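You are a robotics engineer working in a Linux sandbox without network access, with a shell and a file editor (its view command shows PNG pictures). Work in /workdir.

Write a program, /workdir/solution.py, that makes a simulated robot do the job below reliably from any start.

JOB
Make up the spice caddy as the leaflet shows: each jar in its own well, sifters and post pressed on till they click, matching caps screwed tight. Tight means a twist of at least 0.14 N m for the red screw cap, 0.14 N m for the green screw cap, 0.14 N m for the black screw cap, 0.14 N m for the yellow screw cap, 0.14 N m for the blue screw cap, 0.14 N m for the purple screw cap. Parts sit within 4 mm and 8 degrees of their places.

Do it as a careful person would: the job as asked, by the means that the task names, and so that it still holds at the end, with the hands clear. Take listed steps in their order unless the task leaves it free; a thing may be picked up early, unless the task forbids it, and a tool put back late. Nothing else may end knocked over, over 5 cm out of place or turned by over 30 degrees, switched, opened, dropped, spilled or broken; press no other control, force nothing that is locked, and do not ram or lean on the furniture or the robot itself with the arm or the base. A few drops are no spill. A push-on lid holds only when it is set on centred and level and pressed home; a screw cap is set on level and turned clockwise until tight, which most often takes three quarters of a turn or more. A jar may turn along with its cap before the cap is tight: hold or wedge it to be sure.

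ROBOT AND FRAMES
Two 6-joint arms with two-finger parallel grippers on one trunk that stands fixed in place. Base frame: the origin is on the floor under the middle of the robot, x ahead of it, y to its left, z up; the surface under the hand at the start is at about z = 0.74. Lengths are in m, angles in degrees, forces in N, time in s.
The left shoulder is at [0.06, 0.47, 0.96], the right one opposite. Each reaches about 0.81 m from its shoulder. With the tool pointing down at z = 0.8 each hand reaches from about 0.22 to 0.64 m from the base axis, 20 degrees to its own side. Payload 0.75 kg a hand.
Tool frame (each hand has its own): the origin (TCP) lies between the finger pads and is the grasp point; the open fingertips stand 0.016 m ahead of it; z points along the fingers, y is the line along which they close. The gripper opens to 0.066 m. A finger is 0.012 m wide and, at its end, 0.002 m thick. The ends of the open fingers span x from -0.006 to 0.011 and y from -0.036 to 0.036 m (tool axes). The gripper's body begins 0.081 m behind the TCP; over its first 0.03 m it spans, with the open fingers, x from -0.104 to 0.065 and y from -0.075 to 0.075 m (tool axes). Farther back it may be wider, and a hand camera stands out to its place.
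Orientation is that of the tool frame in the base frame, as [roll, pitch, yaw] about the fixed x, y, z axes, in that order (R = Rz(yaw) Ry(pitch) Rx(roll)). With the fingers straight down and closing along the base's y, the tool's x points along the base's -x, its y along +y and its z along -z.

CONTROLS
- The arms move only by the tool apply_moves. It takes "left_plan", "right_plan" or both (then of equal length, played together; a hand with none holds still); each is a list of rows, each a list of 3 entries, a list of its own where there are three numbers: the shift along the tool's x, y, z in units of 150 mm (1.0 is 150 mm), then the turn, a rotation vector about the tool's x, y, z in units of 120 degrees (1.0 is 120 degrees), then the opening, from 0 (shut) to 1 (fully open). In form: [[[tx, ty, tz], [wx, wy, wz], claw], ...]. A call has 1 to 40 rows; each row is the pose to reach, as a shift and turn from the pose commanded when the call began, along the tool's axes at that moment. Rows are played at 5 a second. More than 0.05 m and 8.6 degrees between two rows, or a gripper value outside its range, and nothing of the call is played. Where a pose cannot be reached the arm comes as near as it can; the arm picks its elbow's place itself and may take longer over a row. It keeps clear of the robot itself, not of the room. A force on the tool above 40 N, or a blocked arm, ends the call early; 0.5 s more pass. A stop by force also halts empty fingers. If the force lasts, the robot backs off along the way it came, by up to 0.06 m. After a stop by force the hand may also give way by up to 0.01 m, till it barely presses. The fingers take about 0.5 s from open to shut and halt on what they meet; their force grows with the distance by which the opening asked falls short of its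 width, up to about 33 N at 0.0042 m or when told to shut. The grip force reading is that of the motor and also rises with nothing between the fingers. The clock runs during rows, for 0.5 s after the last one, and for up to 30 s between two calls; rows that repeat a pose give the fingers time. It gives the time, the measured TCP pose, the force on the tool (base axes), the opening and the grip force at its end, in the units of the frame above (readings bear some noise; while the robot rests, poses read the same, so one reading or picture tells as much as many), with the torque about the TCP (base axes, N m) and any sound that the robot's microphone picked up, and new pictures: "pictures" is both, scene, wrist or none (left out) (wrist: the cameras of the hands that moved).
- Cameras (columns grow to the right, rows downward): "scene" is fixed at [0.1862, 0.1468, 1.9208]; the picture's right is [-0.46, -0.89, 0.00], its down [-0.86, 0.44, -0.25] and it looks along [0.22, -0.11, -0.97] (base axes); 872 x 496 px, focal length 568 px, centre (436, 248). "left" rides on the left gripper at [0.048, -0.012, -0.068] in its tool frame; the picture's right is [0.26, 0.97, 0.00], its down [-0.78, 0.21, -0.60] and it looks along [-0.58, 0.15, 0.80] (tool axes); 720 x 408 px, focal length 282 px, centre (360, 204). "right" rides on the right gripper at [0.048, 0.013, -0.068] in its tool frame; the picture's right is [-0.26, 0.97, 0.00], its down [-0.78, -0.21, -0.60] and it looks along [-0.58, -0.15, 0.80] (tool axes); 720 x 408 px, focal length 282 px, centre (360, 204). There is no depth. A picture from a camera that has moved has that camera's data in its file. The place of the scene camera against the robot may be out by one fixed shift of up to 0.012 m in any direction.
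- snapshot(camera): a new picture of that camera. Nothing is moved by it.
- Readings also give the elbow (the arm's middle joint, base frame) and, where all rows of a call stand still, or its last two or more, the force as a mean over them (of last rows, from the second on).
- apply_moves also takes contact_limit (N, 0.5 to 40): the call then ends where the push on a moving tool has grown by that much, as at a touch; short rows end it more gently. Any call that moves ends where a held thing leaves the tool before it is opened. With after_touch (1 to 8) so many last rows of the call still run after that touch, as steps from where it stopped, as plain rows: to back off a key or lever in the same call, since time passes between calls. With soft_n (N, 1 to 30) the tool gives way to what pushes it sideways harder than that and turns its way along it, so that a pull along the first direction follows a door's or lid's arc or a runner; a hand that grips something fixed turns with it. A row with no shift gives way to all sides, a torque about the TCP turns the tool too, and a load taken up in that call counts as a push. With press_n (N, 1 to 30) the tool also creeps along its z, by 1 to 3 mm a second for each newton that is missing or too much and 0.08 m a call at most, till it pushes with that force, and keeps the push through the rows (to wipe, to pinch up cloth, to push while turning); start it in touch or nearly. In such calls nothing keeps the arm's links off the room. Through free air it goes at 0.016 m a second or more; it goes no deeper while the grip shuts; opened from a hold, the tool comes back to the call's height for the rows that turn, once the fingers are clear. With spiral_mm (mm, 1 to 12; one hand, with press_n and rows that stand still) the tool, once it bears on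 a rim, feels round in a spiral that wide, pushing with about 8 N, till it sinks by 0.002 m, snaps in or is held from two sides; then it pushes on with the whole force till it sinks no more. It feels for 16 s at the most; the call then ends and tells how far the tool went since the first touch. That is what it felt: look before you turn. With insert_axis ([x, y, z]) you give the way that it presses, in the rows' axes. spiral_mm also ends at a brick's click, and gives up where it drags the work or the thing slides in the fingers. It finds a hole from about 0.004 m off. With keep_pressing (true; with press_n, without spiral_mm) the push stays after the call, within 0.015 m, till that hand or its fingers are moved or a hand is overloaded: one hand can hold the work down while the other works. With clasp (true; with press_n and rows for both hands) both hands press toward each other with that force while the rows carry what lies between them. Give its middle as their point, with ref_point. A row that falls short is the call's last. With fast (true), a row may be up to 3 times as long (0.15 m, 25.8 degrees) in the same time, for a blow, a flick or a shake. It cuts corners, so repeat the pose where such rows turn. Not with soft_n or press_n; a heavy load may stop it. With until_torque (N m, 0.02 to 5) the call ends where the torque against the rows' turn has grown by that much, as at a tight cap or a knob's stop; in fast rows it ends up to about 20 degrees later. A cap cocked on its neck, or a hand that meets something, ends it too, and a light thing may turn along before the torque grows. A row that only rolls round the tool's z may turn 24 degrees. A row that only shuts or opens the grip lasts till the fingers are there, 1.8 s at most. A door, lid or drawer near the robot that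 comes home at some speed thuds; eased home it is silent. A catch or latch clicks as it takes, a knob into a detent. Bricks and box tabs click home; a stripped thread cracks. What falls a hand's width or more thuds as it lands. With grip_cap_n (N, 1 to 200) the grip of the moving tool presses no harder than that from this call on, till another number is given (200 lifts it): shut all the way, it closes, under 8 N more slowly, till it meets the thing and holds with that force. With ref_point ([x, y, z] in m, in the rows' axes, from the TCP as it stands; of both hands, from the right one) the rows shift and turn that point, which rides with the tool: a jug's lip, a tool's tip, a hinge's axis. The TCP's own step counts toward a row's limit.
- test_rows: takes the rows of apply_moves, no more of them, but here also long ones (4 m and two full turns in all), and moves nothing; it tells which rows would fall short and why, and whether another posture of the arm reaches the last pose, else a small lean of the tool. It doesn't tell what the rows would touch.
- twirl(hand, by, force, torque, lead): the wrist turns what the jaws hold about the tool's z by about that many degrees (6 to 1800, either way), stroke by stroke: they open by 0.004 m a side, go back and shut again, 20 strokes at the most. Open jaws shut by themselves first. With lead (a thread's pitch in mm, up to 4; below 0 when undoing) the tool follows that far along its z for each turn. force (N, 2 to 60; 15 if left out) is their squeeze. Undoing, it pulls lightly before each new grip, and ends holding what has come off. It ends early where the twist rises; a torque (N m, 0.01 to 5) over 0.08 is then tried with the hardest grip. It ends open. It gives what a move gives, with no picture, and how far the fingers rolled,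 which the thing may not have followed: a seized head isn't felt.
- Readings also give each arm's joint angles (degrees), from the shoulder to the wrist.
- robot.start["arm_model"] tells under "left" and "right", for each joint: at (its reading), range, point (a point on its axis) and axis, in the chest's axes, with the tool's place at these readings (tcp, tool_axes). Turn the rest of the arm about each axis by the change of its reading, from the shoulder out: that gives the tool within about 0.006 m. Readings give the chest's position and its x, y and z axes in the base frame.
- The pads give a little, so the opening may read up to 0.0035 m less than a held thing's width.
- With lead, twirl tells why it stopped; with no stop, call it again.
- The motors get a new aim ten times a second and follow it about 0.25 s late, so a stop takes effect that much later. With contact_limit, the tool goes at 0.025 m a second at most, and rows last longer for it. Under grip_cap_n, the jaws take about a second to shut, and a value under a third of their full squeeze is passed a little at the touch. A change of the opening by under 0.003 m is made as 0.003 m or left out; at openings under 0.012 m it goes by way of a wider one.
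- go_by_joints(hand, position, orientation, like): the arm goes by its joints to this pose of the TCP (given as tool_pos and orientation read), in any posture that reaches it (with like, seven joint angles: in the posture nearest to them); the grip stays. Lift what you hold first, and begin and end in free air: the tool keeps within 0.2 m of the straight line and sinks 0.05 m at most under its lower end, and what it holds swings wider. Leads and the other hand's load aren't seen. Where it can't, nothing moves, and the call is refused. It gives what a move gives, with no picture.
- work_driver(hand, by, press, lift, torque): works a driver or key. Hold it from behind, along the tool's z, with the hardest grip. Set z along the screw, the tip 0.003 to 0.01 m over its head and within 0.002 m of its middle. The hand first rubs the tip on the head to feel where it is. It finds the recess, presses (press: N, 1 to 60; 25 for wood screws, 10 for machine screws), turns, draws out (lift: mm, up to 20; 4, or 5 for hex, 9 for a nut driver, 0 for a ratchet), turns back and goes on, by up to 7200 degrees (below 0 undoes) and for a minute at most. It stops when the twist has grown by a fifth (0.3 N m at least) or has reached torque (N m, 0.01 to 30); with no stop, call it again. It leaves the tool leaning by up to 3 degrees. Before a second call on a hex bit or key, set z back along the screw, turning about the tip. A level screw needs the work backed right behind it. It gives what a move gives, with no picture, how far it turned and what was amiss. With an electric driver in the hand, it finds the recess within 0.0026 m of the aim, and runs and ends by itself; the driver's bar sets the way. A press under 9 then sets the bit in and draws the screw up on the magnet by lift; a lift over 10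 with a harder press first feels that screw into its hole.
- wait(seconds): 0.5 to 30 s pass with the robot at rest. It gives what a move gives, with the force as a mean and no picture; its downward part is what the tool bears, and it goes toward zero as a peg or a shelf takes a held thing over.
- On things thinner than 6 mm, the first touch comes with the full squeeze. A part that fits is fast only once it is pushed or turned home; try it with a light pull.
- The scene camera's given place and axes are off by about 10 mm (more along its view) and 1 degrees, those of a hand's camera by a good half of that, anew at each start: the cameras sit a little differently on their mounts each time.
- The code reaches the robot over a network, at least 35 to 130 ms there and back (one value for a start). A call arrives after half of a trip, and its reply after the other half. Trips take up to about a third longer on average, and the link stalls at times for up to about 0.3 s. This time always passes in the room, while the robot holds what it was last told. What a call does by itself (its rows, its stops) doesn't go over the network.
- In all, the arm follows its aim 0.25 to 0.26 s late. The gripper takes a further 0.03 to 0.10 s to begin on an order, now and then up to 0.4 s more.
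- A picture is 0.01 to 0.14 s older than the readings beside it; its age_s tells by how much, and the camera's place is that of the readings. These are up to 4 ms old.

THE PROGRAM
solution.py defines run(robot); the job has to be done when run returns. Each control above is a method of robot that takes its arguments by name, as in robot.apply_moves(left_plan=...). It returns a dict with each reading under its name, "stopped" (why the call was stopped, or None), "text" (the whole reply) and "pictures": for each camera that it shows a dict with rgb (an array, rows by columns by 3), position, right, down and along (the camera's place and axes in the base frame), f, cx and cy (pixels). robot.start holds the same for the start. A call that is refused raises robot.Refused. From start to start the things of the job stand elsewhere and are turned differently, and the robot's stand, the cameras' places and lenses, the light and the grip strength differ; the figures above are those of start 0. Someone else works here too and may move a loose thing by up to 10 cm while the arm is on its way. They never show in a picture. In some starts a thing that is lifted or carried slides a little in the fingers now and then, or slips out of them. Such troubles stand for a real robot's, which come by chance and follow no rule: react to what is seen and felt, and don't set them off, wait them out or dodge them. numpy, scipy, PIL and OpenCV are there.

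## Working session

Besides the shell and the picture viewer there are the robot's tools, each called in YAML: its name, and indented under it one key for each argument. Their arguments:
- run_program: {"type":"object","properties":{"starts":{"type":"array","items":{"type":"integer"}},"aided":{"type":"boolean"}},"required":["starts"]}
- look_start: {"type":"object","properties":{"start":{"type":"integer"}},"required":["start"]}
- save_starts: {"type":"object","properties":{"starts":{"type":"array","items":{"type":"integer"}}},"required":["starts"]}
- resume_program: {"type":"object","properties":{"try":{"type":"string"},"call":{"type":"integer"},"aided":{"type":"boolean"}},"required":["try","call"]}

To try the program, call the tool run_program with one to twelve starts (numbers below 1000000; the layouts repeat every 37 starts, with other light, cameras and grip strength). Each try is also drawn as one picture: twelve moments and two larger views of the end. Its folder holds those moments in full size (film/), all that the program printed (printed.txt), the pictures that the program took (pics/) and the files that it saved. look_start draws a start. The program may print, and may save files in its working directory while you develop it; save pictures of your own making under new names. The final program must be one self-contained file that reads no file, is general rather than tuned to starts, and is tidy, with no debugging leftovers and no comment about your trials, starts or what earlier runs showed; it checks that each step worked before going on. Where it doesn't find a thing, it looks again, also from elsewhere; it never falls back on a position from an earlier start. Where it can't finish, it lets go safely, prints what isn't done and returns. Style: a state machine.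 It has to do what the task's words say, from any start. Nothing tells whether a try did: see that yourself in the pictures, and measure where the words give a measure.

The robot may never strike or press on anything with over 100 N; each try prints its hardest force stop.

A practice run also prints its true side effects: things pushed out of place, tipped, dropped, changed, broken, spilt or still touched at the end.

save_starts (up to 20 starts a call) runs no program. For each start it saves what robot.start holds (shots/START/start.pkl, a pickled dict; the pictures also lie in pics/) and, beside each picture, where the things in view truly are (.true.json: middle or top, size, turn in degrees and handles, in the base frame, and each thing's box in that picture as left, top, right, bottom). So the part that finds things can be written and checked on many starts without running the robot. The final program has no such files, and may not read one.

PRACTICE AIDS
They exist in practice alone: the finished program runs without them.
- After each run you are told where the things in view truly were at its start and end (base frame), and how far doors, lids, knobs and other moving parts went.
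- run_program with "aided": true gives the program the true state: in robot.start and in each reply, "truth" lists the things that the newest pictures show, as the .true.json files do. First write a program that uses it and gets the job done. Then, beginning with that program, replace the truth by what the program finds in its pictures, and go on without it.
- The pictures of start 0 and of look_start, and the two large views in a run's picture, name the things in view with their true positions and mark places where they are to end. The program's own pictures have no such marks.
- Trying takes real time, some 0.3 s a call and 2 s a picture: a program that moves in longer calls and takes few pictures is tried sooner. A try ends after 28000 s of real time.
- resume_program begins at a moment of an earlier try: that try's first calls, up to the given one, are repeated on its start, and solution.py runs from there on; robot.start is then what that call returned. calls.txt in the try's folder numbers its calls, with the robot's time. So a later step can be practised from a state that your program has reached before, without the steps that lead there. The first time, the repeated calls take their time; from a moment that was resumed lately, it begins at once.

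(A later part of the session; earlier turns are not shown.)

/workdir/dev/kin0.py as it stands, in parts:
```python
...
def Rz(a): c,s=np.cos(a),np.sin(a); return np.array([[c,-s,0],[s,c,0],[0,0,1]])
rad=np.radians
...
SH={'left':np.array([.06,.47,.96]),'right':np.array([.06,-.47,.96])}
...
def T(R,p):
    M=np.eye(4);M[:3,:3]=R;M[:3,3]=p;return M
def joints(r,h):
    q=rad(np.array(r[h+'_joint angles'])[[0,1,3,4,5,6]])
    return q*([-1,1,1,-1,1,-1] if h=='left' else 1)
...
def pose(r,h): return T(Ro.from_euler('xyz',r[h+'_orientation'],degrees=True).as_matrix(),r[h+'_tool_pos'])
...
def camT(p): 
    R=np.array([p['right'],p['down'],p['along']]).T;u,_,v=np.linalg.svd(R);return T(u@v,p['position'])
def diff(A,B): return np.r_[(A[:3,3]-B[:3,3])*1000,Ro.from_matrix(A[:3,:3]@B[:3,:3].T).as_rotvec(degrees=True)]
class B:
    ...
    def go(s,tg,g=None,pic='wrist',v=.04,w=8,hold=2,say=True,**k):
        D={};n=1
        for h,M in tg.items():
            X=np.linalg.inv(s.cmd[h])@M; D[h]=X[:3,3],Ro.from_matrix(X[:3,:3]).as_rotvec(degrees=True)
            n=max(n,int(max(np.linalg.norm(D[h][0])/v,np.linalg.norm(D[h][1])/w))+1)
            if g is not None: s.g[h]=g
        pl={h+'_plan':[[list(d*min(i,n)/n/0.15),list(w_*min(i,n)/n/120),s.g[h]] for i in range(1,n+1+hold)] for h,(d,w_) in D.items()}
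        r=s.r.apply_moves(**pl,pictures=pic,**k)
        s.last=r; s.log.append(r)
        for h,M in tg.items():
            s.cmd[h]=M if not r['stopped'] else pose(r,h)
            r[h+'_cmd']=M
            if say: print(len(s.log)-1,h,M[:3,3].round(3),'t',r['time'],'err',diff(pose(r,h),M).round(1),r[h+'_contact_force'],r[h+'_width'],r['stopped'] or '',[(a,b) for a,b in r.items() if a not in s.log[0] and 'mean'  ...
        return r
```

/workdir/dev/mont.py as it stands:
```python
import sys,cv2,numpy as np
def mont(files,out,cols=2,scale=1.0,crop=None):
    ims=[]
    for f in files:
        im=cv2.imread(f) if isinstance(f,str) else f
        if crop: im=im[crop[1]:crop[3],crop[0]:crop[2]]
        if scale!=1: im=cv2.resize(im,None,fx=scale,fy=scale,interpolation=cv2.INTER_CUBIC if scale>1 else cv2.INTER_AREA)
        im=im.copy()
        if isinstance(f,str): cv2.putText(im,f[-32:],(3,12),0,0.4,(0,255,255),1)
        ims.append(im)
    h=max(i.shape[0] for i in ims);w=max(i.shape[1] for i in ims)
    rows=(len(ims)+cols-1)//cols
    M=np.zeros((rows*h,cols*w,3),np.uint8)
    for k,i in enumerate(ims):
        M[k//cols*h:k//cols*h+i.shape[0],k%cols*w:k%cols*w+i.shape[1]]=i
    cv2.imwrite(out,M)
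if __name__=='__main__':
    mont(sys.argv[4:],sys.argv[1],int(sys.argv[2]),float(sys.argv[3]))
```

run_program:
  starts: [17,6,19]
  aided: true

```text
start 17: the program ran to its end; ended at 115 s after 47 calls; force stops 0; side effects: none; picture: runs/004_start17/film.png
truly, at the start (base frame, m): spice caddy middle [0.58, 0.037, 0.769], turned -78.0 degrees; square paprika jar middle [0.641, 0.294, 0.802], turned -169.0 degrees; square thyme jar middle [0.57, 0.23, 0.792], turned -8.0 degrees; square pepper jar middle [0.359, 0.166, 0.792], turned -36.0 degrees; square mustard jar middle [0.54, 0.437, 0.802], turned -81.0 degrees; square salt jar middle [0.623, 0.479, 0.802], turned 13.0 degrees; square onion jar middle [0.393, 0.492, 0.802], turned -88.0 degrees; sifter middle [0.356, -0.193, 0.756], turned 76.0 degrees; red screw cap middle [0.701, -0.301, 0.753], turned 63.0 degrees; sifter middle [0.367, -0.06, 0.746], turned -86.0 degrees; green screw cap middle [0.688, -0.43, 0.753], turned 156.0 degrees; sifter middle [0.606, -0.482, 0.746], turned -170.0 degrees; black screw cap middle [0.466, -0.359, 0.763], turned 102.0 degrees; sifter middle [0.537, -0.235, 0.756], turned 12.0 degrees; yellow screw cap middle [0.546, -0.369, 0.763], turned -90.0 degrees; sifter middle [0.362, -0.31, 0.756], turned -5.0 degrees
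truly, at the end (base frame, m): spice caddy middle [0.58, 0.037, 0.769], turned -78.0 degrees; square paprika jar middle [0.641, 0.294, 0.802], turned -169.0 degrees; square thyme jar middle [0.57, 0.23, 0.792], turned -8.0 degrees; square pepper jar middle [0.359, 0.166, 0.792], turned -36.0 degrees; square mustard jar middle [0.54, 0.437, 0.802], turned -81.0 degrees; square salt jar middle [0.623, 0.479, 0.802], turned 13.0 degrees; square onion jar middle [0.393, 0.492, 0.802], turned -88.0 degrees; sifter middle [0.356, -0.193, 0.756], turned 76.0 degrees; red screw cap middle [0.701, -0.301, 0.753], turned 63.0 degrees; sifter middle [0.367, -0.06, 0.746], turned -86.0 degrees; green screw cap middle [0.688, -0.43, 0.753], turned 156.0 degrees; sifter middle [0.606, -0.482, 0.746], turned -170.0 degrees; black screw cap middle [0.466, -0.359, 0.763], turned 102.0 degrees; sifter middle [0.537, -0.235, 0.756], turned 12.0 degrees; yellow screw cap middle [0.546, -0.369, 0.763], turned -90.0 degrees; sifter middle [0.362, -0.31, 0.756], turned -5.0 degrees
.001  -0.5967  0.8024 -0.0676]
 [ 0.      0.      0.      1.    ]]
25 right [ 0.459 -0.061  0.936] t 60.7 err [-0.4 -2.7 -0.9 -0.4  0.  -0.4] [-3.1, -4.6, -0.4] 0.0659  []
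26 right [ 0.536 -0.074  0.9  ] t 63.0 err [-1.8 -1.  -0.4 -0.6  0.   0.6] [-6.0, -2.9, -0.8] 0.0659  []
27 right [0.401 0.025 0.931] t 65.0 err [-2.9 -1.7 -1.6 -0.9 -0.4  0.5] [-3.5, -7.4, -0.7] 0.0659  []
28 right [ 0.428 -0.071  0.905] t 67.8 err [-0.5 -0.2 -7.8 -0.8  0.3  0. ] [4.2, 6.5, -0.4] 0.0659  []
29 right [0.37  0.007 0.922] t 69.9 err [ 0.3 -3.4 -1.4 -0.9 -0.3  0.4] [-3.4, -8.0, -0.1] 0.0659  []
30 right [ 0.476 -0.085  0.939] t 72.3 err [-1.4 -2.3 -9.  -0.8  0.8 -0.2] [-2.8, -2.4, -2.2] 0.0659  []
31 right [0.447 0.019 0.958] t 75.0 err [ 0.8 -3.2 -1.7 -0.8 -0.2  0.1] [-7.2, -10.5, -2.6] 0.0659  []
32 right [ 0.456 -0.045  0.949] t 76.4 err [  1.4  -1.  -11.6  -0.9   0.4  -0.4] [5.5, 6.0, -0.2] 0.0659  []
33 right [ 0.504 -0.135  0.934] t 79.4 err [-0.6  1.  -2.8 -0.4  0.2  0. ] [1.0, 1.1, 0.2] 0.0659  []
34 right [0.453 0.007 0.984] t 82.9 err [ 0.4 -2.3 -0.9 -0.6 -0.1  0.3] [-1.9, -3.0, -0.5] 0.0659  []
35 right [0.493 0.026 0.929] t 84.5 err [ 1.8 -3.  -1.3 -0.5  0.1 -0.4] [-8.7, -11.0, -2.4] 0.0659  []
36 right [ 0.512 -0.1    0.901] t 87.9 err [ 0.6  0.5 -8.8 -0.6  0.8 -0.1] [6.4, 4.8, -1.2] 0.0659  []
37 right [0.434 0.022 0.963] t 91.6 err [ 0.6 -2.7 -2.1 -0.9 -0.2  0. ] [-5.2, -8.3, -1.8] 0.0659  []
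38 right [ 0.505 -0.057  0.937] t 94.8 err [-1.7 -1.  -0.3 -0.5  0.3 -0.2] [-10.2, -7.3, -2.4] 0.0659  []
39 right [ 0.476 -0.02   0.901] t 97.5 err [  1.7  -2.6 -11.5  -1.2   0.3   0.1] [6.8, 6.8, -0.6] 0.0659  []
40 right [ 0.529 -0.124  0.973] t 100.9 err [ -2.2  -0.1 -14.3  -0.8   1.6  -0.2] [3.3, 2.5, -0.9] 0.0659  []
41 right [ 0.51  -0.103  0.962] t 102.3 err [  1.5  -1.5 -10.   -1.1   0.5   0.2] [6.1, 4.6, -0.9] 0.0659  []
42 right [ 0.527 -0.097  0.952] t 103.8 err [-2.  -0.1 -0.7 -0.5 -0.1  0.6] [-10.3, -6.6, -2.1] 0.0659  []
43 right [ 0.56  -0.082  0.915] t 106.0 err [-0.7  2.5  5.   0.2 -0.4 -0. ] [2.1, 2.1, 2.1] 0.0659  []
44 right [ 0.504 -0.06   0.954] t 108.3 err [ 1.  -1.7 -2.2 -0.5  0.3  0.1] [-9.5, -7.8, -3.3] 0.0659  []
45 right [ 0.533 -0.089  0.929] t 110.1 err [  0.5   0.6 -11.4  -1.    0.7  -0.1] [11.1, 5.2, -1.0] 0.0659  []
46 right [ 0.51  -0.062  0.9  ] t 111.7 err [-0.2 -0.5 -0.7 -0.3 -0.1  0.3] [-10.7, -9.5, -2.6] 0.0659  []
47 right [ 0.36 -0.42  1.05] t 114.8 err [ 1.8  1.7 -1.6  0.5 -0.2  0.5] [5.0, 2.1, 2.2] 0.0659  []
67.51847410202026

start 6: the program ran to its end; ended at 125 s after 47 calls; force stops 0; side effects: none; picture: runs/004_start6/film.png
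truly, at the start (base frame, m): spice caddy middle [0.519, 0.075, 0.769], turned -85.0 degrees; square paprika jar middle [0.489, 0.395, 0.802], turned -40.0 degrees; square thyme jar middle [0.351, 0.225, 0.792], turned -147.0 degrees; square pepper jar middle [0.483, 0.27, 0.792], turned -156.0 degrees; square mustard jar middle [0.519, 0.5, 0.802], turned -95.0 degrees; square salt jar middle [0.433, 0.618, 0.792], turned -156.0 degrees; square onion jar middle [0.611, 0.508, 0.802], turned 107.0 degrees; sifter middle [0.542, -0.1, 0.746], turned -47.0 degrees; red screw cap middle [0.663, -0.268, 0.753], turned 31.0 degrees; sifter middle [0.369, -0.085, 0.746], turned 116.0 degrees; green screw cap middle [0.416, -0.213, 0.763], turned -26.0 degrees; sifter middle [0.316, -0.245, 0.756], turned -122.0 degrees; black screw cap middle [0.551, -0.401, 0.753], turned -17.0 degrees; sifter middle [0.559, -0.187, 0.756], turned -179.0 degrees; yellow screw cap middle [0.496, -0.319, 0.763], turned -90.0 degrees; sifter middle [0.315, -0.003, 0.746], turned -1.0 degrees
truly, at the end (base frame, m): spice caddy middle [0.519, 0.075, 0.769], turned -85.0 degrees; square paprika jar middle [0.489, 0.395, 0.802], turned -40.0 degrees; square thyme jar middle [0.351, 0.225, 0.792], turned -147.0 degrees; square pepper jar middle [0.483, 0.27, 0.792], turned -156.0 degrees; square mustard jar middle [0.519, 0.5, 0.802], turned -95.0 degrees; square salt jar middle [0.433, 0.618, 0.792], turned -156.0 degrees; square onion jar middle [0.611, 0.508, 0.802], turned 107.0 degrees; sifter middle [0.542, -0.1, 0.746], turned -47.0 degrees; red screw cap middle [0.663, -0.268, 0.753], turned 31.0 degrees; sifter middle [0.369, -0.085, 0.746], turned 116.0 degrees; green screw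 cap middle [0.416, -0.213, 0.763], turned -26.0 degrees; sifter middle [0.316, -0.245, 0.756], turned -122.0 degrees; black screw cap middle [0.551, -0.401, 0.753], turned -17.0 degrees; sifter middle [0.559, -0.187, 0.756], turned -179.0 degrees; yellow screw cap middle [0.496, -0.319, 0.763], turned -90.0 degrees; sifter middle [0.315, -0.003, 0.746], turned -1.0 degrees
7e-01  8.032e-01 -6.730e-02]
 [ 0.000e+00  0.000e+00  0.000e+00  1.000e+00]]
25 right [0.395 0.024 0.937] t 68.0 err [ 0.2 -3.6 -2.5 -0.5  0.1 -0.5] [-2.6, -4.5, -0.3] 0.0659  []
26 right [0.431 0.045 0.914] t 70.9 err [ -2.    0.7 -15.   -1.6   0.6   0.6] [6.3, 10.0, -0.2] 0.0659  []
27 right [0.43  0.009 0.929] t 73.8 err [-2.9 -0.  -0.9 -0.4  0.3  0. ] [-2.2, -3.8, 0.3] 0.0659  []
28 right [0.382 0.046 0.944] t 75.4 err [  1.6  -0.7 -10.9  -1.3   0.2   0.3] [5.2, 10.5, -0.1] 0.0659  []
29 right [ 0.438 -0.066  0.979] t 77.8 err [ 3.4 -0.5 -9.9 -0.8  0.6 -0.3] [8.1, 6.5, 0.4] 0.0659  []
30 right [ 0.386 -0.02   0.968] t 79.9 err [ 2.1 -0.2 -9.3 -1.1  0.5  0.1] [4.6, 5.8, -0.8] 0.0659  []
31 right [0.448 0.028 0.923] t 82.0 err [-0.9  1.6 -1.4 -0.7  0.2  0.9] [-6.2, -6.6, -0.5] 0.0659  []
32 right [ 0.476 -0.059  0.971] t 84.8 err [-1.4  1.5 -0.3 -0.1  0.3 -0.3] [-10.8, -8.3, -4.2] 0.0659  []
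33 right [ 0.466 -0.05   0.902] t 86.4 err [  2.4  -1.6 -10.3  -1.1   1.1  -0.6] [7.1, 7.2, -1.6] 0.0659  []
34 right [ 0.404 -0.032  0.936] t 88.1 err [ -1.1  -4.  -15.9  -1.8   0.9   0.1] [-0.5, -0.9, -2.6] 0.0659  []
35 right [0.416 0.07  0.942] t 91.9 err [ 3.5 -2.2 -2.6 -0.6  0.1  0.1] [-5.8, -12.3, -1.5] 0.0659  []
36 right [ 0.498 -0.058  0.953] t 97.2 err [-2.4  0.5 -1.1 -0.   0.4 -0.2] [-10.4, -8.0, -2.7] 0.0659  []
37 right [0.459 0.016 0.932] t 100.6 err [ 3.1 -1.7 -0.8 -0.5  0.1  0.2] [0.0, 0.1, 1.8] 0.0659  []
38 right [ 0.483 -0.041  0.901] t 102.1 err [  2.3  -1.1 -13.   -0.9   1.3  -0.2] [8.2, 6.5, -1.3] 0.0659  []
39 right [0.342 0.048 0.932] t 104.1 err [ 0.  -2.1 -1.5 -0.7 -0.4  0.5] [-3.2, -7.8, -0.5] 0.0659  []
40 right [ 0.375 -0.042  0.906] t 107.0 err [ 0.1  1.6 -8.1 -1.   0.2 -0.1] [3.0, 5.7, -2.3] 0.0659  []
41 right [0.309 0.029 0.923] t 109.2 err [ 1.4 -3.5 -1.4 -0.7 -0.4  0. ] [-2.9, -9.4, -0.8] 0.0659  []
42 right [ 0.429 -0.056  0.94 ] t 111.7 err [-2.2 -1.5 -8.5 -1.   0.8 -0.2] [-3.2, -2.6, -2.4] 0.0659  []
43 right [0.389 0.046 0.959] t 114.5 err [ 1.8 -3.2 -2.1 -0.9 -0.3  0.1] [-5.0, -9.2, -2.3] 0.0659  []
44 right [ 0.4   -0.019  0.949] t 116.0 err [  0.8   1.  -11.1  -0.9   0.5  -0.3] [5.4, 8.9, 0.3] 0.0659  []
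45 right [ 0.458 -0.102  0.934] t 119.0 err [-0.8  1.5 -2.1 -0.4  0.2 -0.2] [0.1, 0.0, -0.1] 0.0659  []
46 right [0.425 0.002 0.939] t 121.2 err [ 0.1 -1.5 -2.  -0.7  0.1  0.3] [-6.6, -11.0, -2.2] 0.0659  []
47 right [ 0.36 -0.42  1.05] t 124.7 err [ 0.2  1.7 -1.7  0.4 -0.1  0. ] [5.7, 1.1, 1.8] 0.0659  []
71.58587551116943

start 19: the program ran to its end; ended at 119 s after 47 calls; force stops 0; side effects: none; picture: runs/004_start19/film.png
truly, at the start (base frame, m): spice caddy middle [0.519, 0.119, 0.769], turned -87.0 degrees; square paprika jar middle [0.449, 0.371, 0.802], turned 84.0 degrees; square thyme jar middle [0.605, 0.351, 0.802], turned -11.0 degrees; square pepper jar middle [0.31, 0.28, 0.792], turned -4.0 degrees; square mustard jar middle [0.501, 0.502, 0.802], turned -80.0 degrees; square salt jar middle [0.313, 0.538, 0.802], turned -41.0 degrees; square onion jar middle [0.497, 0.597, 0.792], turned -65.0 degrees; sifter middle [0.355, 0.138, 0.746], turned -41.0 degrees; red screw cap middle [0.592, -0.175, 0.763], turned 13.0 degrees; sifter middle [0.329, -0.198, 0.756], turned 172.0 degrees; green screw cap middle [0.396, -0.4, 0.753], turned -131.0 degrees; sifter middle [0.466, -0.127, 0.756], turned 129.0 degrees; black screw cap middle [0.627, -0.404, 0.753], turned 2.0 degrees; sifter middle [0.323, -0.411, 0.746], turned 173.0 degrees; yellow screw cap middle [0.5, -0.307, 0.763], turned -88.0 degrees; sifter middle [0.346, 0.017, 0.746], turned 78.0 degrees
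truly, at the end (base frame, m): spice caddy middle [0.519, 0.119, 0.769], turned -87.0 degrees; square paprika jar middle [0.449, 0.371, 0.802], turned 84.0 degrees; square thyme jar middle [0.605, 0.351, 0.802], turned -11.0 degrees; square pepper jar middle [0.31, 0.28, 0.792], turned -4.0 degrees; square mustard jar middle [0.501, 0.502, 0.802], turned -80.0 degrees; square salt jar middle [0.313, 0.538, 0.802], turned -41.0 degrees; square onion jar middle [0.497, 0.597, 0.792], turned -65.0 degrees; sifter middle [0.355, 0.138, 0.746], turned -41.0 degrees; green screw cap middle [0.396, -0.4, 0.753], turned -131.0 degrees; sifter middle [0.466, -0.127, 0.756], turned 129.0 degrees; black screw cap middle [0.627, -0.404, 0.753], turned 2.0 degrees; sifter middle [0.323, -0.411, 0.746], turned 173.0 degrees; yellow screw cap middle [0.5, -0.307, 0.763], turned -88.0 degrees; sifter middle [0.346, 0.017, 0.746], turned 78.0 degrees; blue screw cap middle [0.353, -0.061, 0.753], turned -132.0 degrees; sifter middle [0.544, -0.096, 0.751], turned -61.0 degrees
28e-01  1.220e-02]
 [ 5.000e-04 -5.969e-01  8.023e-01 -6.780e-02]
 [ 0.000e+00  0.000e+00  0.000e+00  1.000e+00]]
25 right [0.431 0.085 0.913] t 67.9 err [-1.6 -2.3 -0.6 -0.4  0.3  0.2] [-6.0, -11.6, -1.1] 0.066  []
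26 right [0.384 0.084 0.943] t 70.5 err [ 2.1  1.  -3.6  0.1  0.1 -0.7] [3.0, 6.6, 0.6] 0.066  []
27 right [ 0.442 -0.025  0.979] t 73.0 err [ 2.4  1.1 -8.9 -0.4  0.7 -0. ] [8.3, 6.9, 0.1] 0.066  []
28 right [0.389 0.018 0.967] t 75.0 err [ 1.1  1.6 -9.9 -0.9  0.7  0.4] [5.6, 9.1, 1.2] 0.066  []
29 right [ 0.47  -0.009  0.901] t 77.1 err [-2.3 -1.7 -0.3 -0.2  0.4 -0.4] [-7.8, -7.2, -0.4] 0.066  []
30 right [0.406 0.007 0.935] t 78.7 err [ -0.8  -2.2 -14.1  -1.6   0.8   0.3] [-1.1, -1.4, -3.4] 0.066  []
31 right [0.486 0.001 0.901] t 81.2 err [-1.   0.8  1.1 -0.1  0.   0.3] [-4.8, -4.6, 0.6] 0.066  []
32 right [0.342 0.086 0.93 ] t 83.2 err [-2.2 -1.3 -0.8 -0.6 -0.3  0.4] [-3.8, -9.4, -0.9] 0.066  []
33 right [ 0.379 -0.003  0.905] t 86.1 err [-0.7  1.6 -7.8 -0.6  0.4 -0.1] [3.4, 6.2, -1.4] 0.066  []
34 right [0.309 0.065 0.922] t 88.3 err [ 0.  -1.6 -0.3 -0.6 -0.2  0.5] [-3.0, -9.4, -0.2] 0.066  []
35 right [ 0.434 -0.016  0.938] t 90.8 err [-2.  -2.  -5.  -0.8  0.7 -0.4] [-3.8, -4.8, -2.3] 0.066  []
36 right [0.39  0.085 0.958] t 93.6 err [ 1.3 -1.5 -0.7 -0.6  0.1  0.2] [-7.0, -12.6, -3.0] 0.066  []
37 right [0.401 0.019 0.948] t 95.0 err [  0.5   1.  -11.8  -0.9   0.7  -0.4] [6.4, 8.4, 0.4] 0.066  []
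38 right [ 0.464 -0.061  0.933] t 98.1 err [-2.   1.  -3.7 -0.2  0.6 -0.1] [1.4, 1.9, 0.3] 0.066  []
39 right [ 0.465 -0.024  0.9  ] t 99.5 err [-1.7 -1.7  0.2 -0.2  0.2 -0.2] [-5.2, -6.6, 0.6] 0.066  []
40 right [0.457 0.02  0.937] t 101.4 err [ 1.8 -2.5 -0.6 -0.4  0.2  0.2] [-8.8, -9.9, -1.2] 0.066  []
41 right [0.424 0.051 0.901] t 104.2 err [  1.5  -1.3 -12.9  -1.1   0.7   0.3] [7.9, 9.7, -1.1] 0.066  []
42 right [ 0.485 -0.051  0.972] t 107.7 err [ -2.    1.6 -15.6  -0.8   1.5  -0.2] [1.7, 2.3, -2.3] 0.066  []
43 right [ 0.469 -0.029  0.961] t 109.1 err [ 0.4  1.2 -3.4 -0.6 -0.   0.4] [6.2, 5.5, 1.8] 0.066  []
44 right [ 0.483 -0.021  0.951] t 110.7 err [-1.5  1.   0.5 -0.3  0.2  0.3] [-10.4, -9.6, -3.0] 0.066  []
45 right [ 0.516 -0.002  0.914] t 113.0 err [-2.6  2.  -0.6 -0.5  0.8  0. ] [-11.5, -9.1, -1.5] 0.066  []
46 right [ 0.491 -0.015  0.929] t 115.7 err [ -2.2   3.  -12.9  -0.7   0.7   0.7] [10.8, 9.5, -1.1] 0.066  []
47 right [ 0.36 -0.42  1.05] t 119.1 err [ 0.6  2.4 -1.7  0.9  0.   0.6] [5.7, 1.6, 1.6] 0.066  []
72.12192130088806
```

```bash
cd /workdir; for s in 17 6 19; do head -8 runs/004_start$s/printed.txt; done; python3 -c "
import cv2
im=cv2.imread('runs/003_start0/pics/002_left.png')
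im=cv2.resize(im[0:380,110:550],None,fx=4,fy=4,interpolation=cv2.INTER_CUBIC);cv2.imwrite('v/a.png',cv2.convertScaleAbs(im,alpha=1.5))"
```

```text
Thu Dec 31 10:23:12 2026
[-0.21  0.35  0.22 -0.07  0.09  0.01] [-0.05  0.09 -0.1   0.11  0.01 -0.05]
[-0.27 -0.01  0.29  0.05 -0.02  0.08] [-0.    0.08 -0.06 -0.03  0.02  0.08]
1 left [0.36 0.42 1.05] t 2.8 err [ 1.9 -0.9 -3.  -0.8  0.2  0.2] [5.0, -1.9, 1.6] 0.0659  []
1 right [ 0.36 -0.42  1.05] t 2.8 err [ 2.5  1.8 -0.6  0.4  0.2 -0. ] [5.0, 1.8, 1.8] 0.0659  []
[[ 2.559e-01 -7.760e-01 -5.765e-01  4.730e-02]
 [ 9.667e-01  2.056e-01  1.524e-01 -1.100e-02]
 [ 2.000e-04 -5.963e-01  8.028e-01 -6.730e-02]
Thu Dec 31 10:23:14 2026
[ 0.06 -0.04  0.3   0.01  0.05  0.01] [-0.02 -0.04  0.12  0.03 -0.12 -0.01]
[-0.35 -0.21 -0.08  0.    0.05 -0.01] [ 0.01  0.06 -0.09 -0.04 -0.01  0.  ]
1 left [0.36 0.42 1.05] t 2.6 err [-0.3 -2.  -1.9 -0.6  0.1  0.2] [4.9, -1.3, 0.9] 0.0659  []
1 right [ 0.36 -0.42  1.05] t 2.6 err [ 0.7  1.1  0.1  0.3  0.2 -0.2] [5.6, 1.2, 1.8] 0.0659  []
[[ 2.558e-01 -7.764e-01 -5.760e-01  4.950e-02]
 [ 9.667e-01  2.059e-01  1.519e-01 -1.230e-02]
 [ 6.000e-04 -5.957e-01  8.032e-01 -6.730e-02]
Thu Dec 31 10:23:12 2026
[ 0.32  0.28  0.27  0.04 -0.01 -0.09] [-0.04 -0.03  0.09 -0.04 -0.08 -0.13]
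[-0.39  0.2   0.4   0.04  0.09  0.1 ] [-0.01 -0.    0.08 -0.09 -0.1   0.08]
1 left [0.36 0.42 1.05] t 2.6 err [ 1.2 -1.5 -1.7 -0.5  0.3 -0.2] [4.8, -2.0, 2.7] 0.066  []
1 right [ 0.36 -0.42  1.05] t 2.6 err [ 1.6  2.2 -2.8  0.5  0.4 -0. ] [5.7, 1.8, 2.8] 0.066  []
[[ 2.556e-01 -7.752e-01 -5.778e-01  4.720e-02]
 [ 9.668e-01  2.051e-01  1.524e-01 -1.410e-02]
 [ 4.000e-04 -5.975e-01  8.018e-01 -6.750e-02]
```

View /workdir/v/a.png

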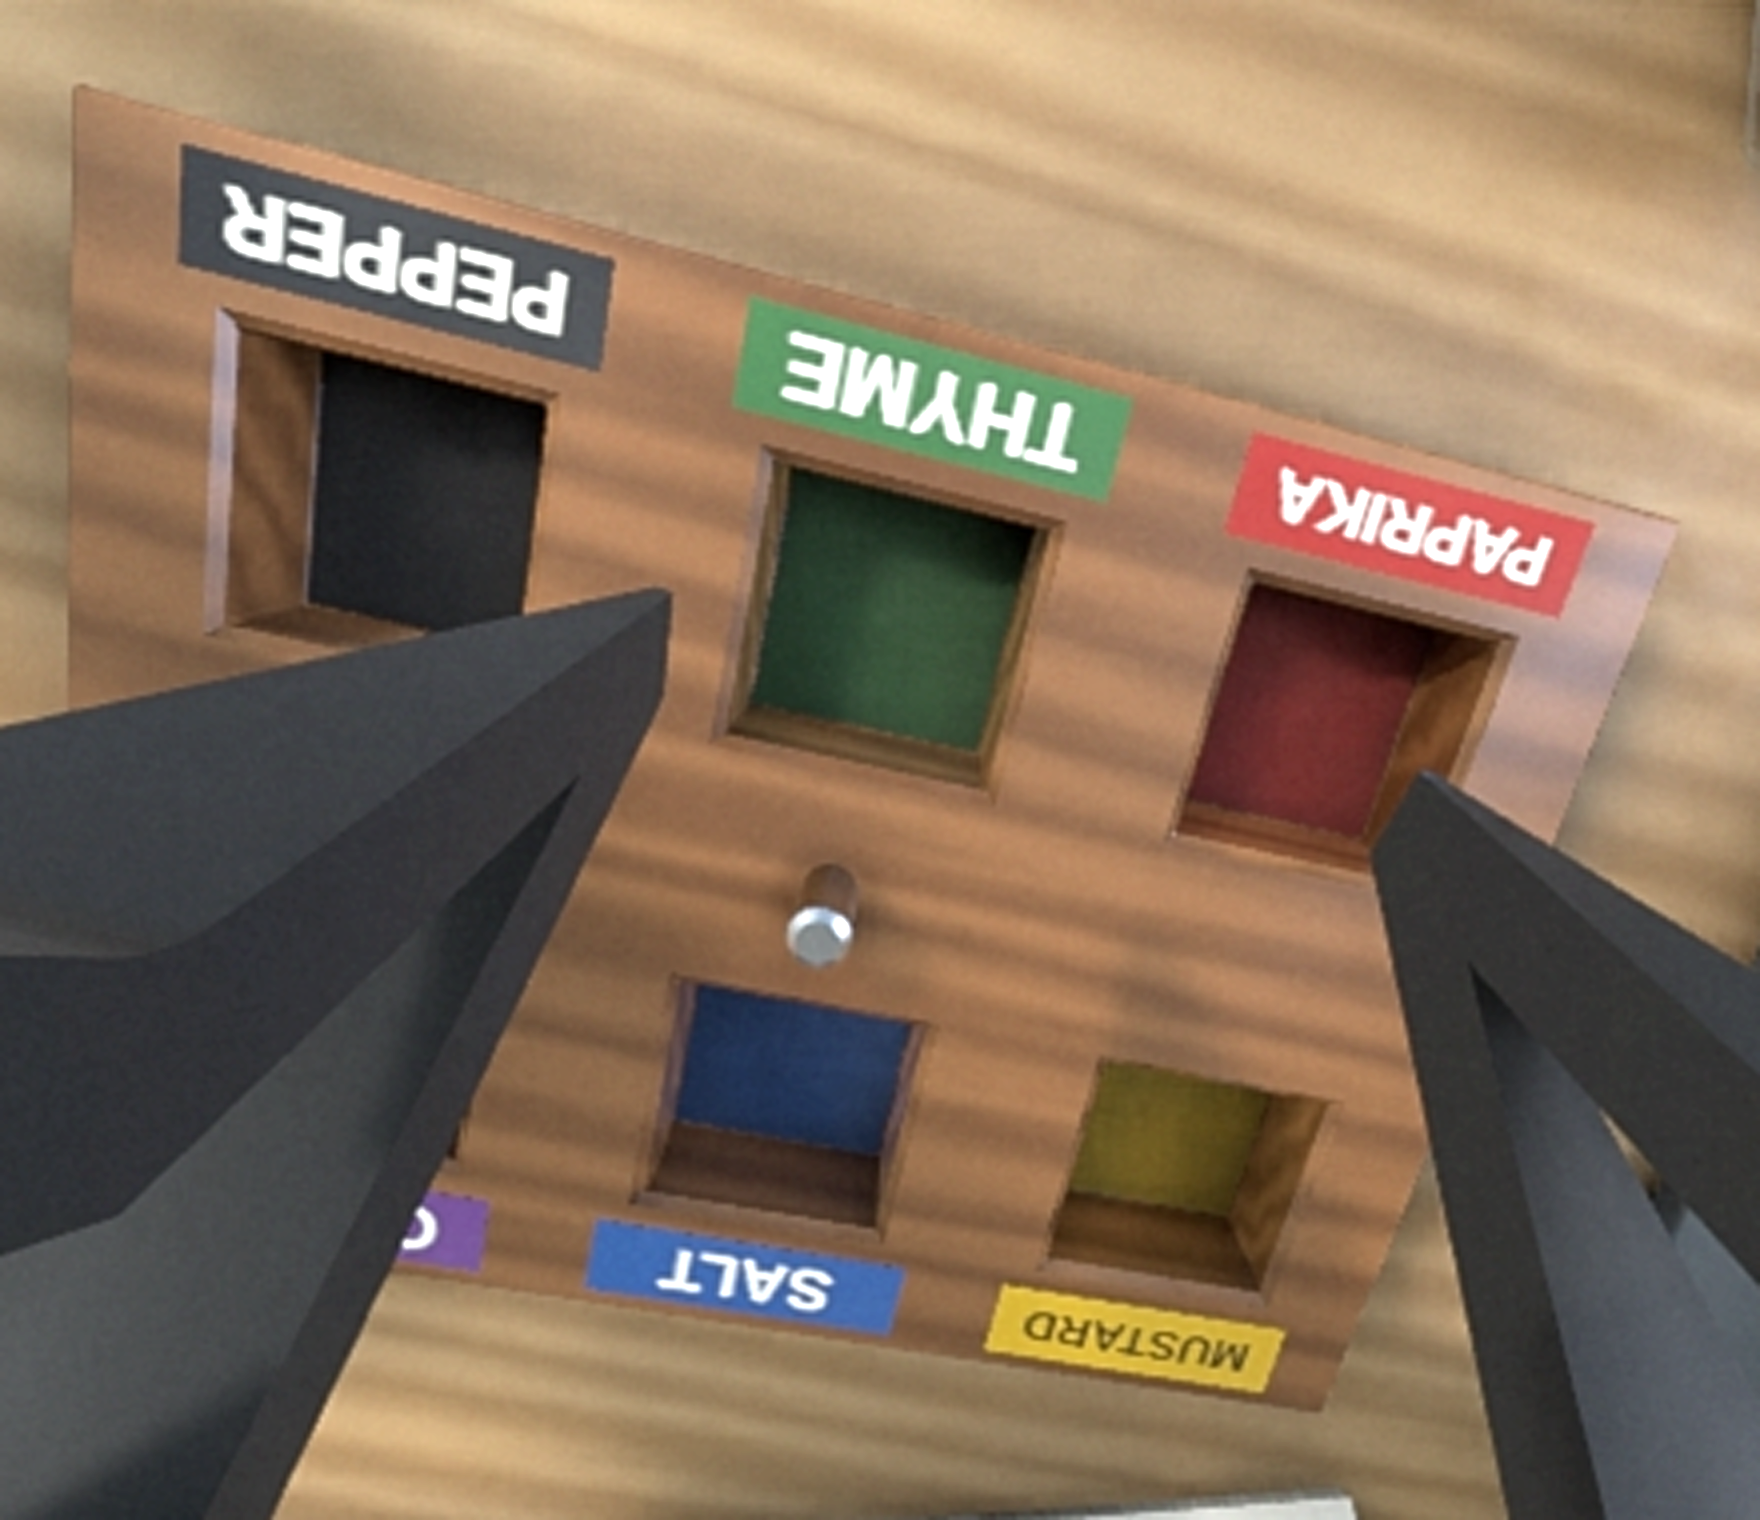

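```bash
cd /workdir; cat > dev/g1.py <<'E'
import sys; sys.path.insert(0,'/workdir/dev')
from kin0 import *
import pickle,cv2
from scipy.optimize import least_squares
L=pickle.load(open('runs/003_start0/log.pkl','rb'));p=L[1]['pictures']['left']
def pts(g):
    px,py,lw,l0,l1,w,wi,dep,pin=g;O=[]
    O+=[((.125,-.095,0),(76,84)),((-.125,-.095,0),(1677,523)),((-.125,.095,0),(1322,1410))]
    def quad(cx,y0,y1,w,uv):
        for X,u in zip([(cx+w/2,y0,0),(cx-w/2,y0,0),(cx-w/2,y1,0),(cx+w/2,y1,0)],uv):
            if u:O.append((X,u))
    quad(px,-l1,-l0,lw,[(182,143),(615,260),(599,370),(178,262)])
    quad(0,-l1,-l0,lw,[(751,296),(1133,398),(1108,502),(733,405)])
    quad(-px,-l1,-l0,lw,[(1253,431),(1594,522),(1559,619),(1226,533)])
    quad(0,l0,l1,lw,[(595,1217),(906,1269),(893,1335),(586,1285)])
    quad(-px,l0,l1,lw,[(1001,1284),(1287,1331),(1265,1394),(985,1349)])
    quad(px,-py-w/2,-py+w/2,w,[(218,308),(557,396),None,(204,634)])
    quad(0,-py-w/2,-py+w/2,w,[(763,447),(1066,524),(994,795),(713,736)])
    quad(-px,-py-w/2,-py+w/2,w,[(1249,568),(1521,637),None,(1170,835)])
    quad(0,py-w/2,py+w/2,w,[(672,975),(931,1023),(886,1241),(630,1203)])
    quad(-px,py-w/2,py+w/2,w,[(1098,1058),(1339,1102),(1266,1304),(1040,1268)])
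    O+=[((0,0,pin),(820,938)),((wi/2,-py+wi/2,-dep),(751,700)),((-wi/2,-py+wi/2,-dep),(979,750)),((px+wi/2,-py+wi/2,-dep),(308,600))]
    return np.array([o[0] for o in O]),np.array([o[1] for o in O])/4+[110,0]
W=T(Rz(rad(-90)),[.503,.112,.778]);M0=np.linalg.inv(camT(p))@W
def res(x):
    X,U=pts(x[6:15]);Y=X@(Ro.from_rotvec(x[:3]).as_matrix()@M0[:3,:3]).T+M0[:3,3]+x[3:6]
    return (Y[:,:2]/Y[:,2:]*x[15]+[360,204]-U).ravel()
r=least_squares(res,np.r_[np.zeros(6),.08,.045,.06,.075,.09,.05,.046,.03,.02,282],x_scale='jac')
print(r.x[6:].round(4),r.fun.std())
M=T(Ro.from_rotvec(r.x[:3]).as_matrix()@M0[:3,:3],M0[:3,3]+r.x[3:6]);print(diff(W@np.linalg.inv(M),camT(p)).round(1))
pickle.dump(M,open('dev/M1.pkl','wb'))
E
python3 dev/g1.py
```

```text
[8.07000e-02 4.65000e-02 6.06000e-02 7.55000e-02 9.15000e-02 4.85000e-02
 4.49000e-02 2.78000e-02 2.12000e-02 2.84969e+02] 0.5004154598283966
[-9.7 -4.2  6.3 -1.2 -0.5 -0.4]
```

```bash
cd /workdir; cat > dev/boot.py <<'E'
import sys; sys.path.insert(0,'/workdir/dev')
from kin0 import *
import pickle,cv2
from scipy.optimize import least_squares
inv=np.linalg.inv
def Kof(p): return np.array([[p['f'],0,p['cx']-.5],[0,p['f'],p['cy']-.5],[0,0,1]])
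def proj(p,M,X):
    Y=np.atleast_2d(X)@M[:3,:3].T+M[:3,3];return Y[:,:2]/Y[:,2:]*p['f']+[p['cx']-.5,p['cy']-.5]
def ortho(p,M,x0,x1,y0,y1,res,z=0,im=None):
    A=np.array([[res,0,x0+res/2],[0,-res,y1-res/2],[0,0,z],[0,0,1]]);H=Kof(p)@M[:3]@A
    return cv2.warpPerspective(p['rgb'] if im is None else im,H,(round((x1-x0)/res),round((y1-y0)/res)),flags=cv2.INTER_CUBIC|cv2.WARP_INVERSE_MAP)
def dT(x): return T(Ro.from_rotvec(x[:3]).as_matrix(),x[3:6])
LAB=[(x,y) for y in(-.083,.083) for x in(-.08,0,.08)]
def sub(c,i,j):
    f=lambda a,b,d:.5*(a-d)/(a-2*b+d-1e-9)
    if 0<i<c.shape[0]-1 and 0<j<c.shape[1]-1: return i+f(*c[i-1:i+2,j]),j+f(*c[i,j-1:j+2])
    return i,j
def caddy_pose(p,M,tex,res=.0005):
    M0=M
    for m,parts in((.035,1),(.008,1),(.003,2),(.002,2),(.002,2)):
        X=[];U=[]
        for (x,y),t in zip(LAB,tex):
            if t is None: continue
            for k in range(parts):
                w=.068/parts;cx=x-.034+w*(k+.5);tt=t[:,k*t.shape[1]//parts:(k+1)*t.shape[1]//parts]
                o=ortho(p,M,cx-w/2-m,cx+w/2+m,y-.010-m,y+.010+m,res).astype('f')
                c=cv2.matchTemplate(o,tt.astype('f'),cv2.TM_CCOEFF_NORMED) if m<.02 else cv2.matchTemplate(cv2.GaussianBlur(o,(0,0),2),cv2.GaussianBlur(tt.astype('f'),(0,0),2),cv2.TM_CCOEFF_NORMED)
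                i,j=np.unravel_index(c.argmax(),c.shape)
                if c.max()<(.6 if parts==1 else .85): continue
                i,j=sub(c,i,j);X.append((cx,y,0));U.append(proj(p,M,(cx-m+j*res,y+m-i*res,0))[0])
        if len(X)<2*parts: return None,0,0,None
        X=np.array(X);U=np.array(U)
        r=least_squares(lambda d:np.r_[(proj(p,dT(d)@M0,X)-U).ravel(),d[:3]*(20 if parts==1 else 1),d[3:]*(100 if parts==1 else 5)],np.zeros(6),loss='soft_l1',f_scale=.7)
        M=dT(r.x)@M0
    return M,len(X),r.fun[:-6].std(),(X,U)
def cut(p,M): return [ortho(p,M,x-.034,x+.034,y-.010,y+.010,.0005) for x,y in LAB]
def caddyW(r):
    t=r['truth'][0];return T(Rz(rad(t['yaw'])),[*t['centre'][:2],.777])
E
cat > dev/g2.py <<'E'
from boot import *
from mont import mont
L=pickle.load(open('runs/003_start0/log.pkl','rb'));p=L[1]['pictures']['left']
M=pickle.load(open('dev/M1.pkl','rb'));M[:3,3]*=.08/.0807;p=dict(p,f=284.97)
tex=cut(p,M);tex[5]=None
for it in range(2):
  acc=[[] for _ in LAB];out=[]
  for s in(17,6,19):
    L=pickle.load(open(f'runs/004_start{s}/log.pkl','rb'));W=caddyW(L[0])
    for i,r in enumerate(L):
        for h in SH:
            if h not in r['pictures']: continue
            p=r['pictures'][h];M,n,e,XU=caddy_pose(p,inv(camT(p))@W,tex)
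            if n<7 or e>.5: continue
            out.append(dict(s=s,i=i,h=h,M=M,W=W,XU=XU,q=joints(r,h),tool=pose(r,h),cam=camT(p),F=r[h+'_contact_force'],e=e,n=n))
            if M[2,3]<.27:
              for a,c in zip(acc,cut(p,M)): a.append(c/c.mean())
  tex=[np.median(a,0)*100 for a in acc];print(len(out),np.median([o['e'] for o in out]))
pickle.dump(tex,open('dev/tex.pkl','wb'));pickle.dump(out,open('dev/views.pkl','wb'))
mont([np.clip(t[...,::-1],0,255).astype('u1') for t in tex],'v/a.png',3,4)
for o in out[::3]: print(o['s'],o['i'],o['h'],o['n'],round(o['e'],2),diff(o['W']@inv(o['M']),o['cam']).round(1),np.degrees(o['q']).round())
E
python3 dev/g2.py
```

```text
98 0.045108125592428994
99 0.028129620591941747
17 2 left 8 0.04 [-0.4 -8.  -0.8  1.3 -0.8  0.7] [-51.  14.  96.  10.  39. -61.]
17 5 left 8 0.04 [-1.4 -4.3 -1.3  1.7 -1.1  0.9] [-37.  22.  84.  -6.  57.  36.]
17 9 left 7 0.03 [-2.5 -4.6 -1.2  2.1 -1.   1.7] [-28.  40.  47. -11.  85.  67.]
17 13 left 8 0.04 [-1.7 -6.9 -2.4  2.5 -0.3  1.3] [-32.  41.  50. -21.  75.   3.]
17 19 left 8 0.05 [-0.9 -6.5 -1.6  1.6 -1.   0.9] [-44.  19.  86.  -1.  49. -11.]
17 22 left 7 0.02 [ 0.  -8.2 -1.5  1.5 -1.1  1.2] [-49.  38.  62.  10.  56. -58.]
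17 26 right 7 0.04 [-16.5   0.5  -1.9  -2.6  -2.8   1.1] [ 32.  44.  60.  32.  58. -10.]
17 30 right 8 0.04 [-9.1 -4.9  1.3 -1.8 -3.4  1.7] [ 39.  27.  82.  14.  45. -46.]
17 33 right 8 0.03 [-5.1 -6.1  1.4 -2.9 -3.1  1.3] [ 30.  26.  84.  27.  47. -86.]
17 38 right 8 0.01 [-7.7 -4.7  2.7 -2.2 -3.5  0.4] [ 38.  45.  46.  14.  74. -50.]
17 41 right 8 0.06 [-4.4 -6.   3.6 -2.4 -3.4  0.9] [ 35.  34.  65.  15.  63. -69.]
17 44 right 8 0.02 [-8.9 -4.   3.2 -2.1 -3.6 -0. ] [ 39.  48.  37.  12.  83. -39.]
6 0 left 8 0.03 [ 2.3 -1.5  2.4  0.8 -0.5 -2.2] [-53.  21.  71.  -0.  89. -53.]
6 5 left 8 0.03 [ 1.9 -2.3  3.7  1.7 -0.6 -2.4] [-62.  19.  97.  28.  53. -26.]
6 8 left 7 0.02 [ 1.8 -1.8  2.   0.9 -0.4 -2. ] [-45.  51.  35.   0.  95. -32.]
6 12 left 7 0.06 [ 2.6 -2.   3.1  1.2 -0.3 -2.2] [-42.  43.  48.  -3.  86.   7.]
6 18 left 8 0.04 [ 2.9 -1.6  3.1  1.6 -0.5 -2.5] [-27.  23.  76. -11.  74.  71.]
6 22 left 8 0.01 [ 0.8 -2.2  2.2  1.4 -0.9 -2.3] [-56.  29.  71.  19.  64. -90.]
6 27 right 8 0.01 [ 2.8  3.  -1.9 -1.2 -4.2  4.6] [ 54.  43.  51.  -4.  69. -10.]
6 33 right 8 0.03 [ 4.4  6.7 -0.6 -2.  -4.3  5.1] [ 43.  36.  73.   9.  49. -55.]
6 37 right 7 0.02 [-0.5  1.9 -8.  -1.1 -4.6  3.3] [46. 55. 28. 14. 82.  8.]
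6 43 right 8 0.03 [-2.7  0.3 -4.4 -1.  -4.8  4.5] [59. 38. 56. -7. 63. 44.]
6 46 right 8 0.02 [ 2.8  3.2 -1.6 -1.1 -3.8  4.1] [ 54.  49.  38.  -6.  85. -16.]
19 4 left 7 0.06 [ 5.1 -9.1 -8.7  1.7 -2.1  1.2] [-45.  39.  48.  -0.  92. -32.]
19 9 left 8 0.04 [ 5.2 -8.2 -9.9  1.8 -2.2  0.7] [-42.  41.  55.   1.  86. -32.]
19 15 left 8 0.06 [ 6.2 -7.6 -7.   0.8 -2.5  0.7] [-55.  30.  63.  12.  83. -43.]
19 18 left 8 0.03 [ 7.6 -2.2 -3.3 -0.  -2.1  0.6] [-58.  36.  53.  19.  84. -87.]
19 21 left 8 0.02 [  0.7 -10.8  -6.7   1.7  -2.5   0.6] [-37.  20.  80.  -2.  72.  27.]
19 27 right 7 0.06 [ 3.2  4.5 -3.8  0.7 -1.4  3.8] [40. 36. 59. 29. 68. -4.]
19 30 right 7 0.01 [ 3.8  3.7 -5.4 -1.3  0.7  3.7] [ 57.  40.  58.  -9.  68. -17.]
19 35 right 8 0.03 [ 1.5  6.2 -4.  -0.7 -0.6  3.8] [ 47.  31.  75.  13.  48. -44.]
19 38 right 7 0.05 [-1.7  6.6 -3.9 -0.3 -0.8  4. ] [ 39.  30.  78.  26.  49. -83.]
19 43 right 7 0.02 [-0.7  4.8 -4.5 -0.4 -0.2  4.1] [ 43.  38.  55.  14.  66. -67.]/workdir/dev/g2.py:17: RuntimeWarning: invalid value encountered in divide
  for a,c in zip(acc,cut(p,M)): a.append(c/c.mean())
/workdir/dev/g2.py:20: RuntimeWarning: invalid value encountered in cast
  mont([np.clip(t[...,::-1],0,255).astype('u1') for t in tex],'v/a.png',3,4)
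```

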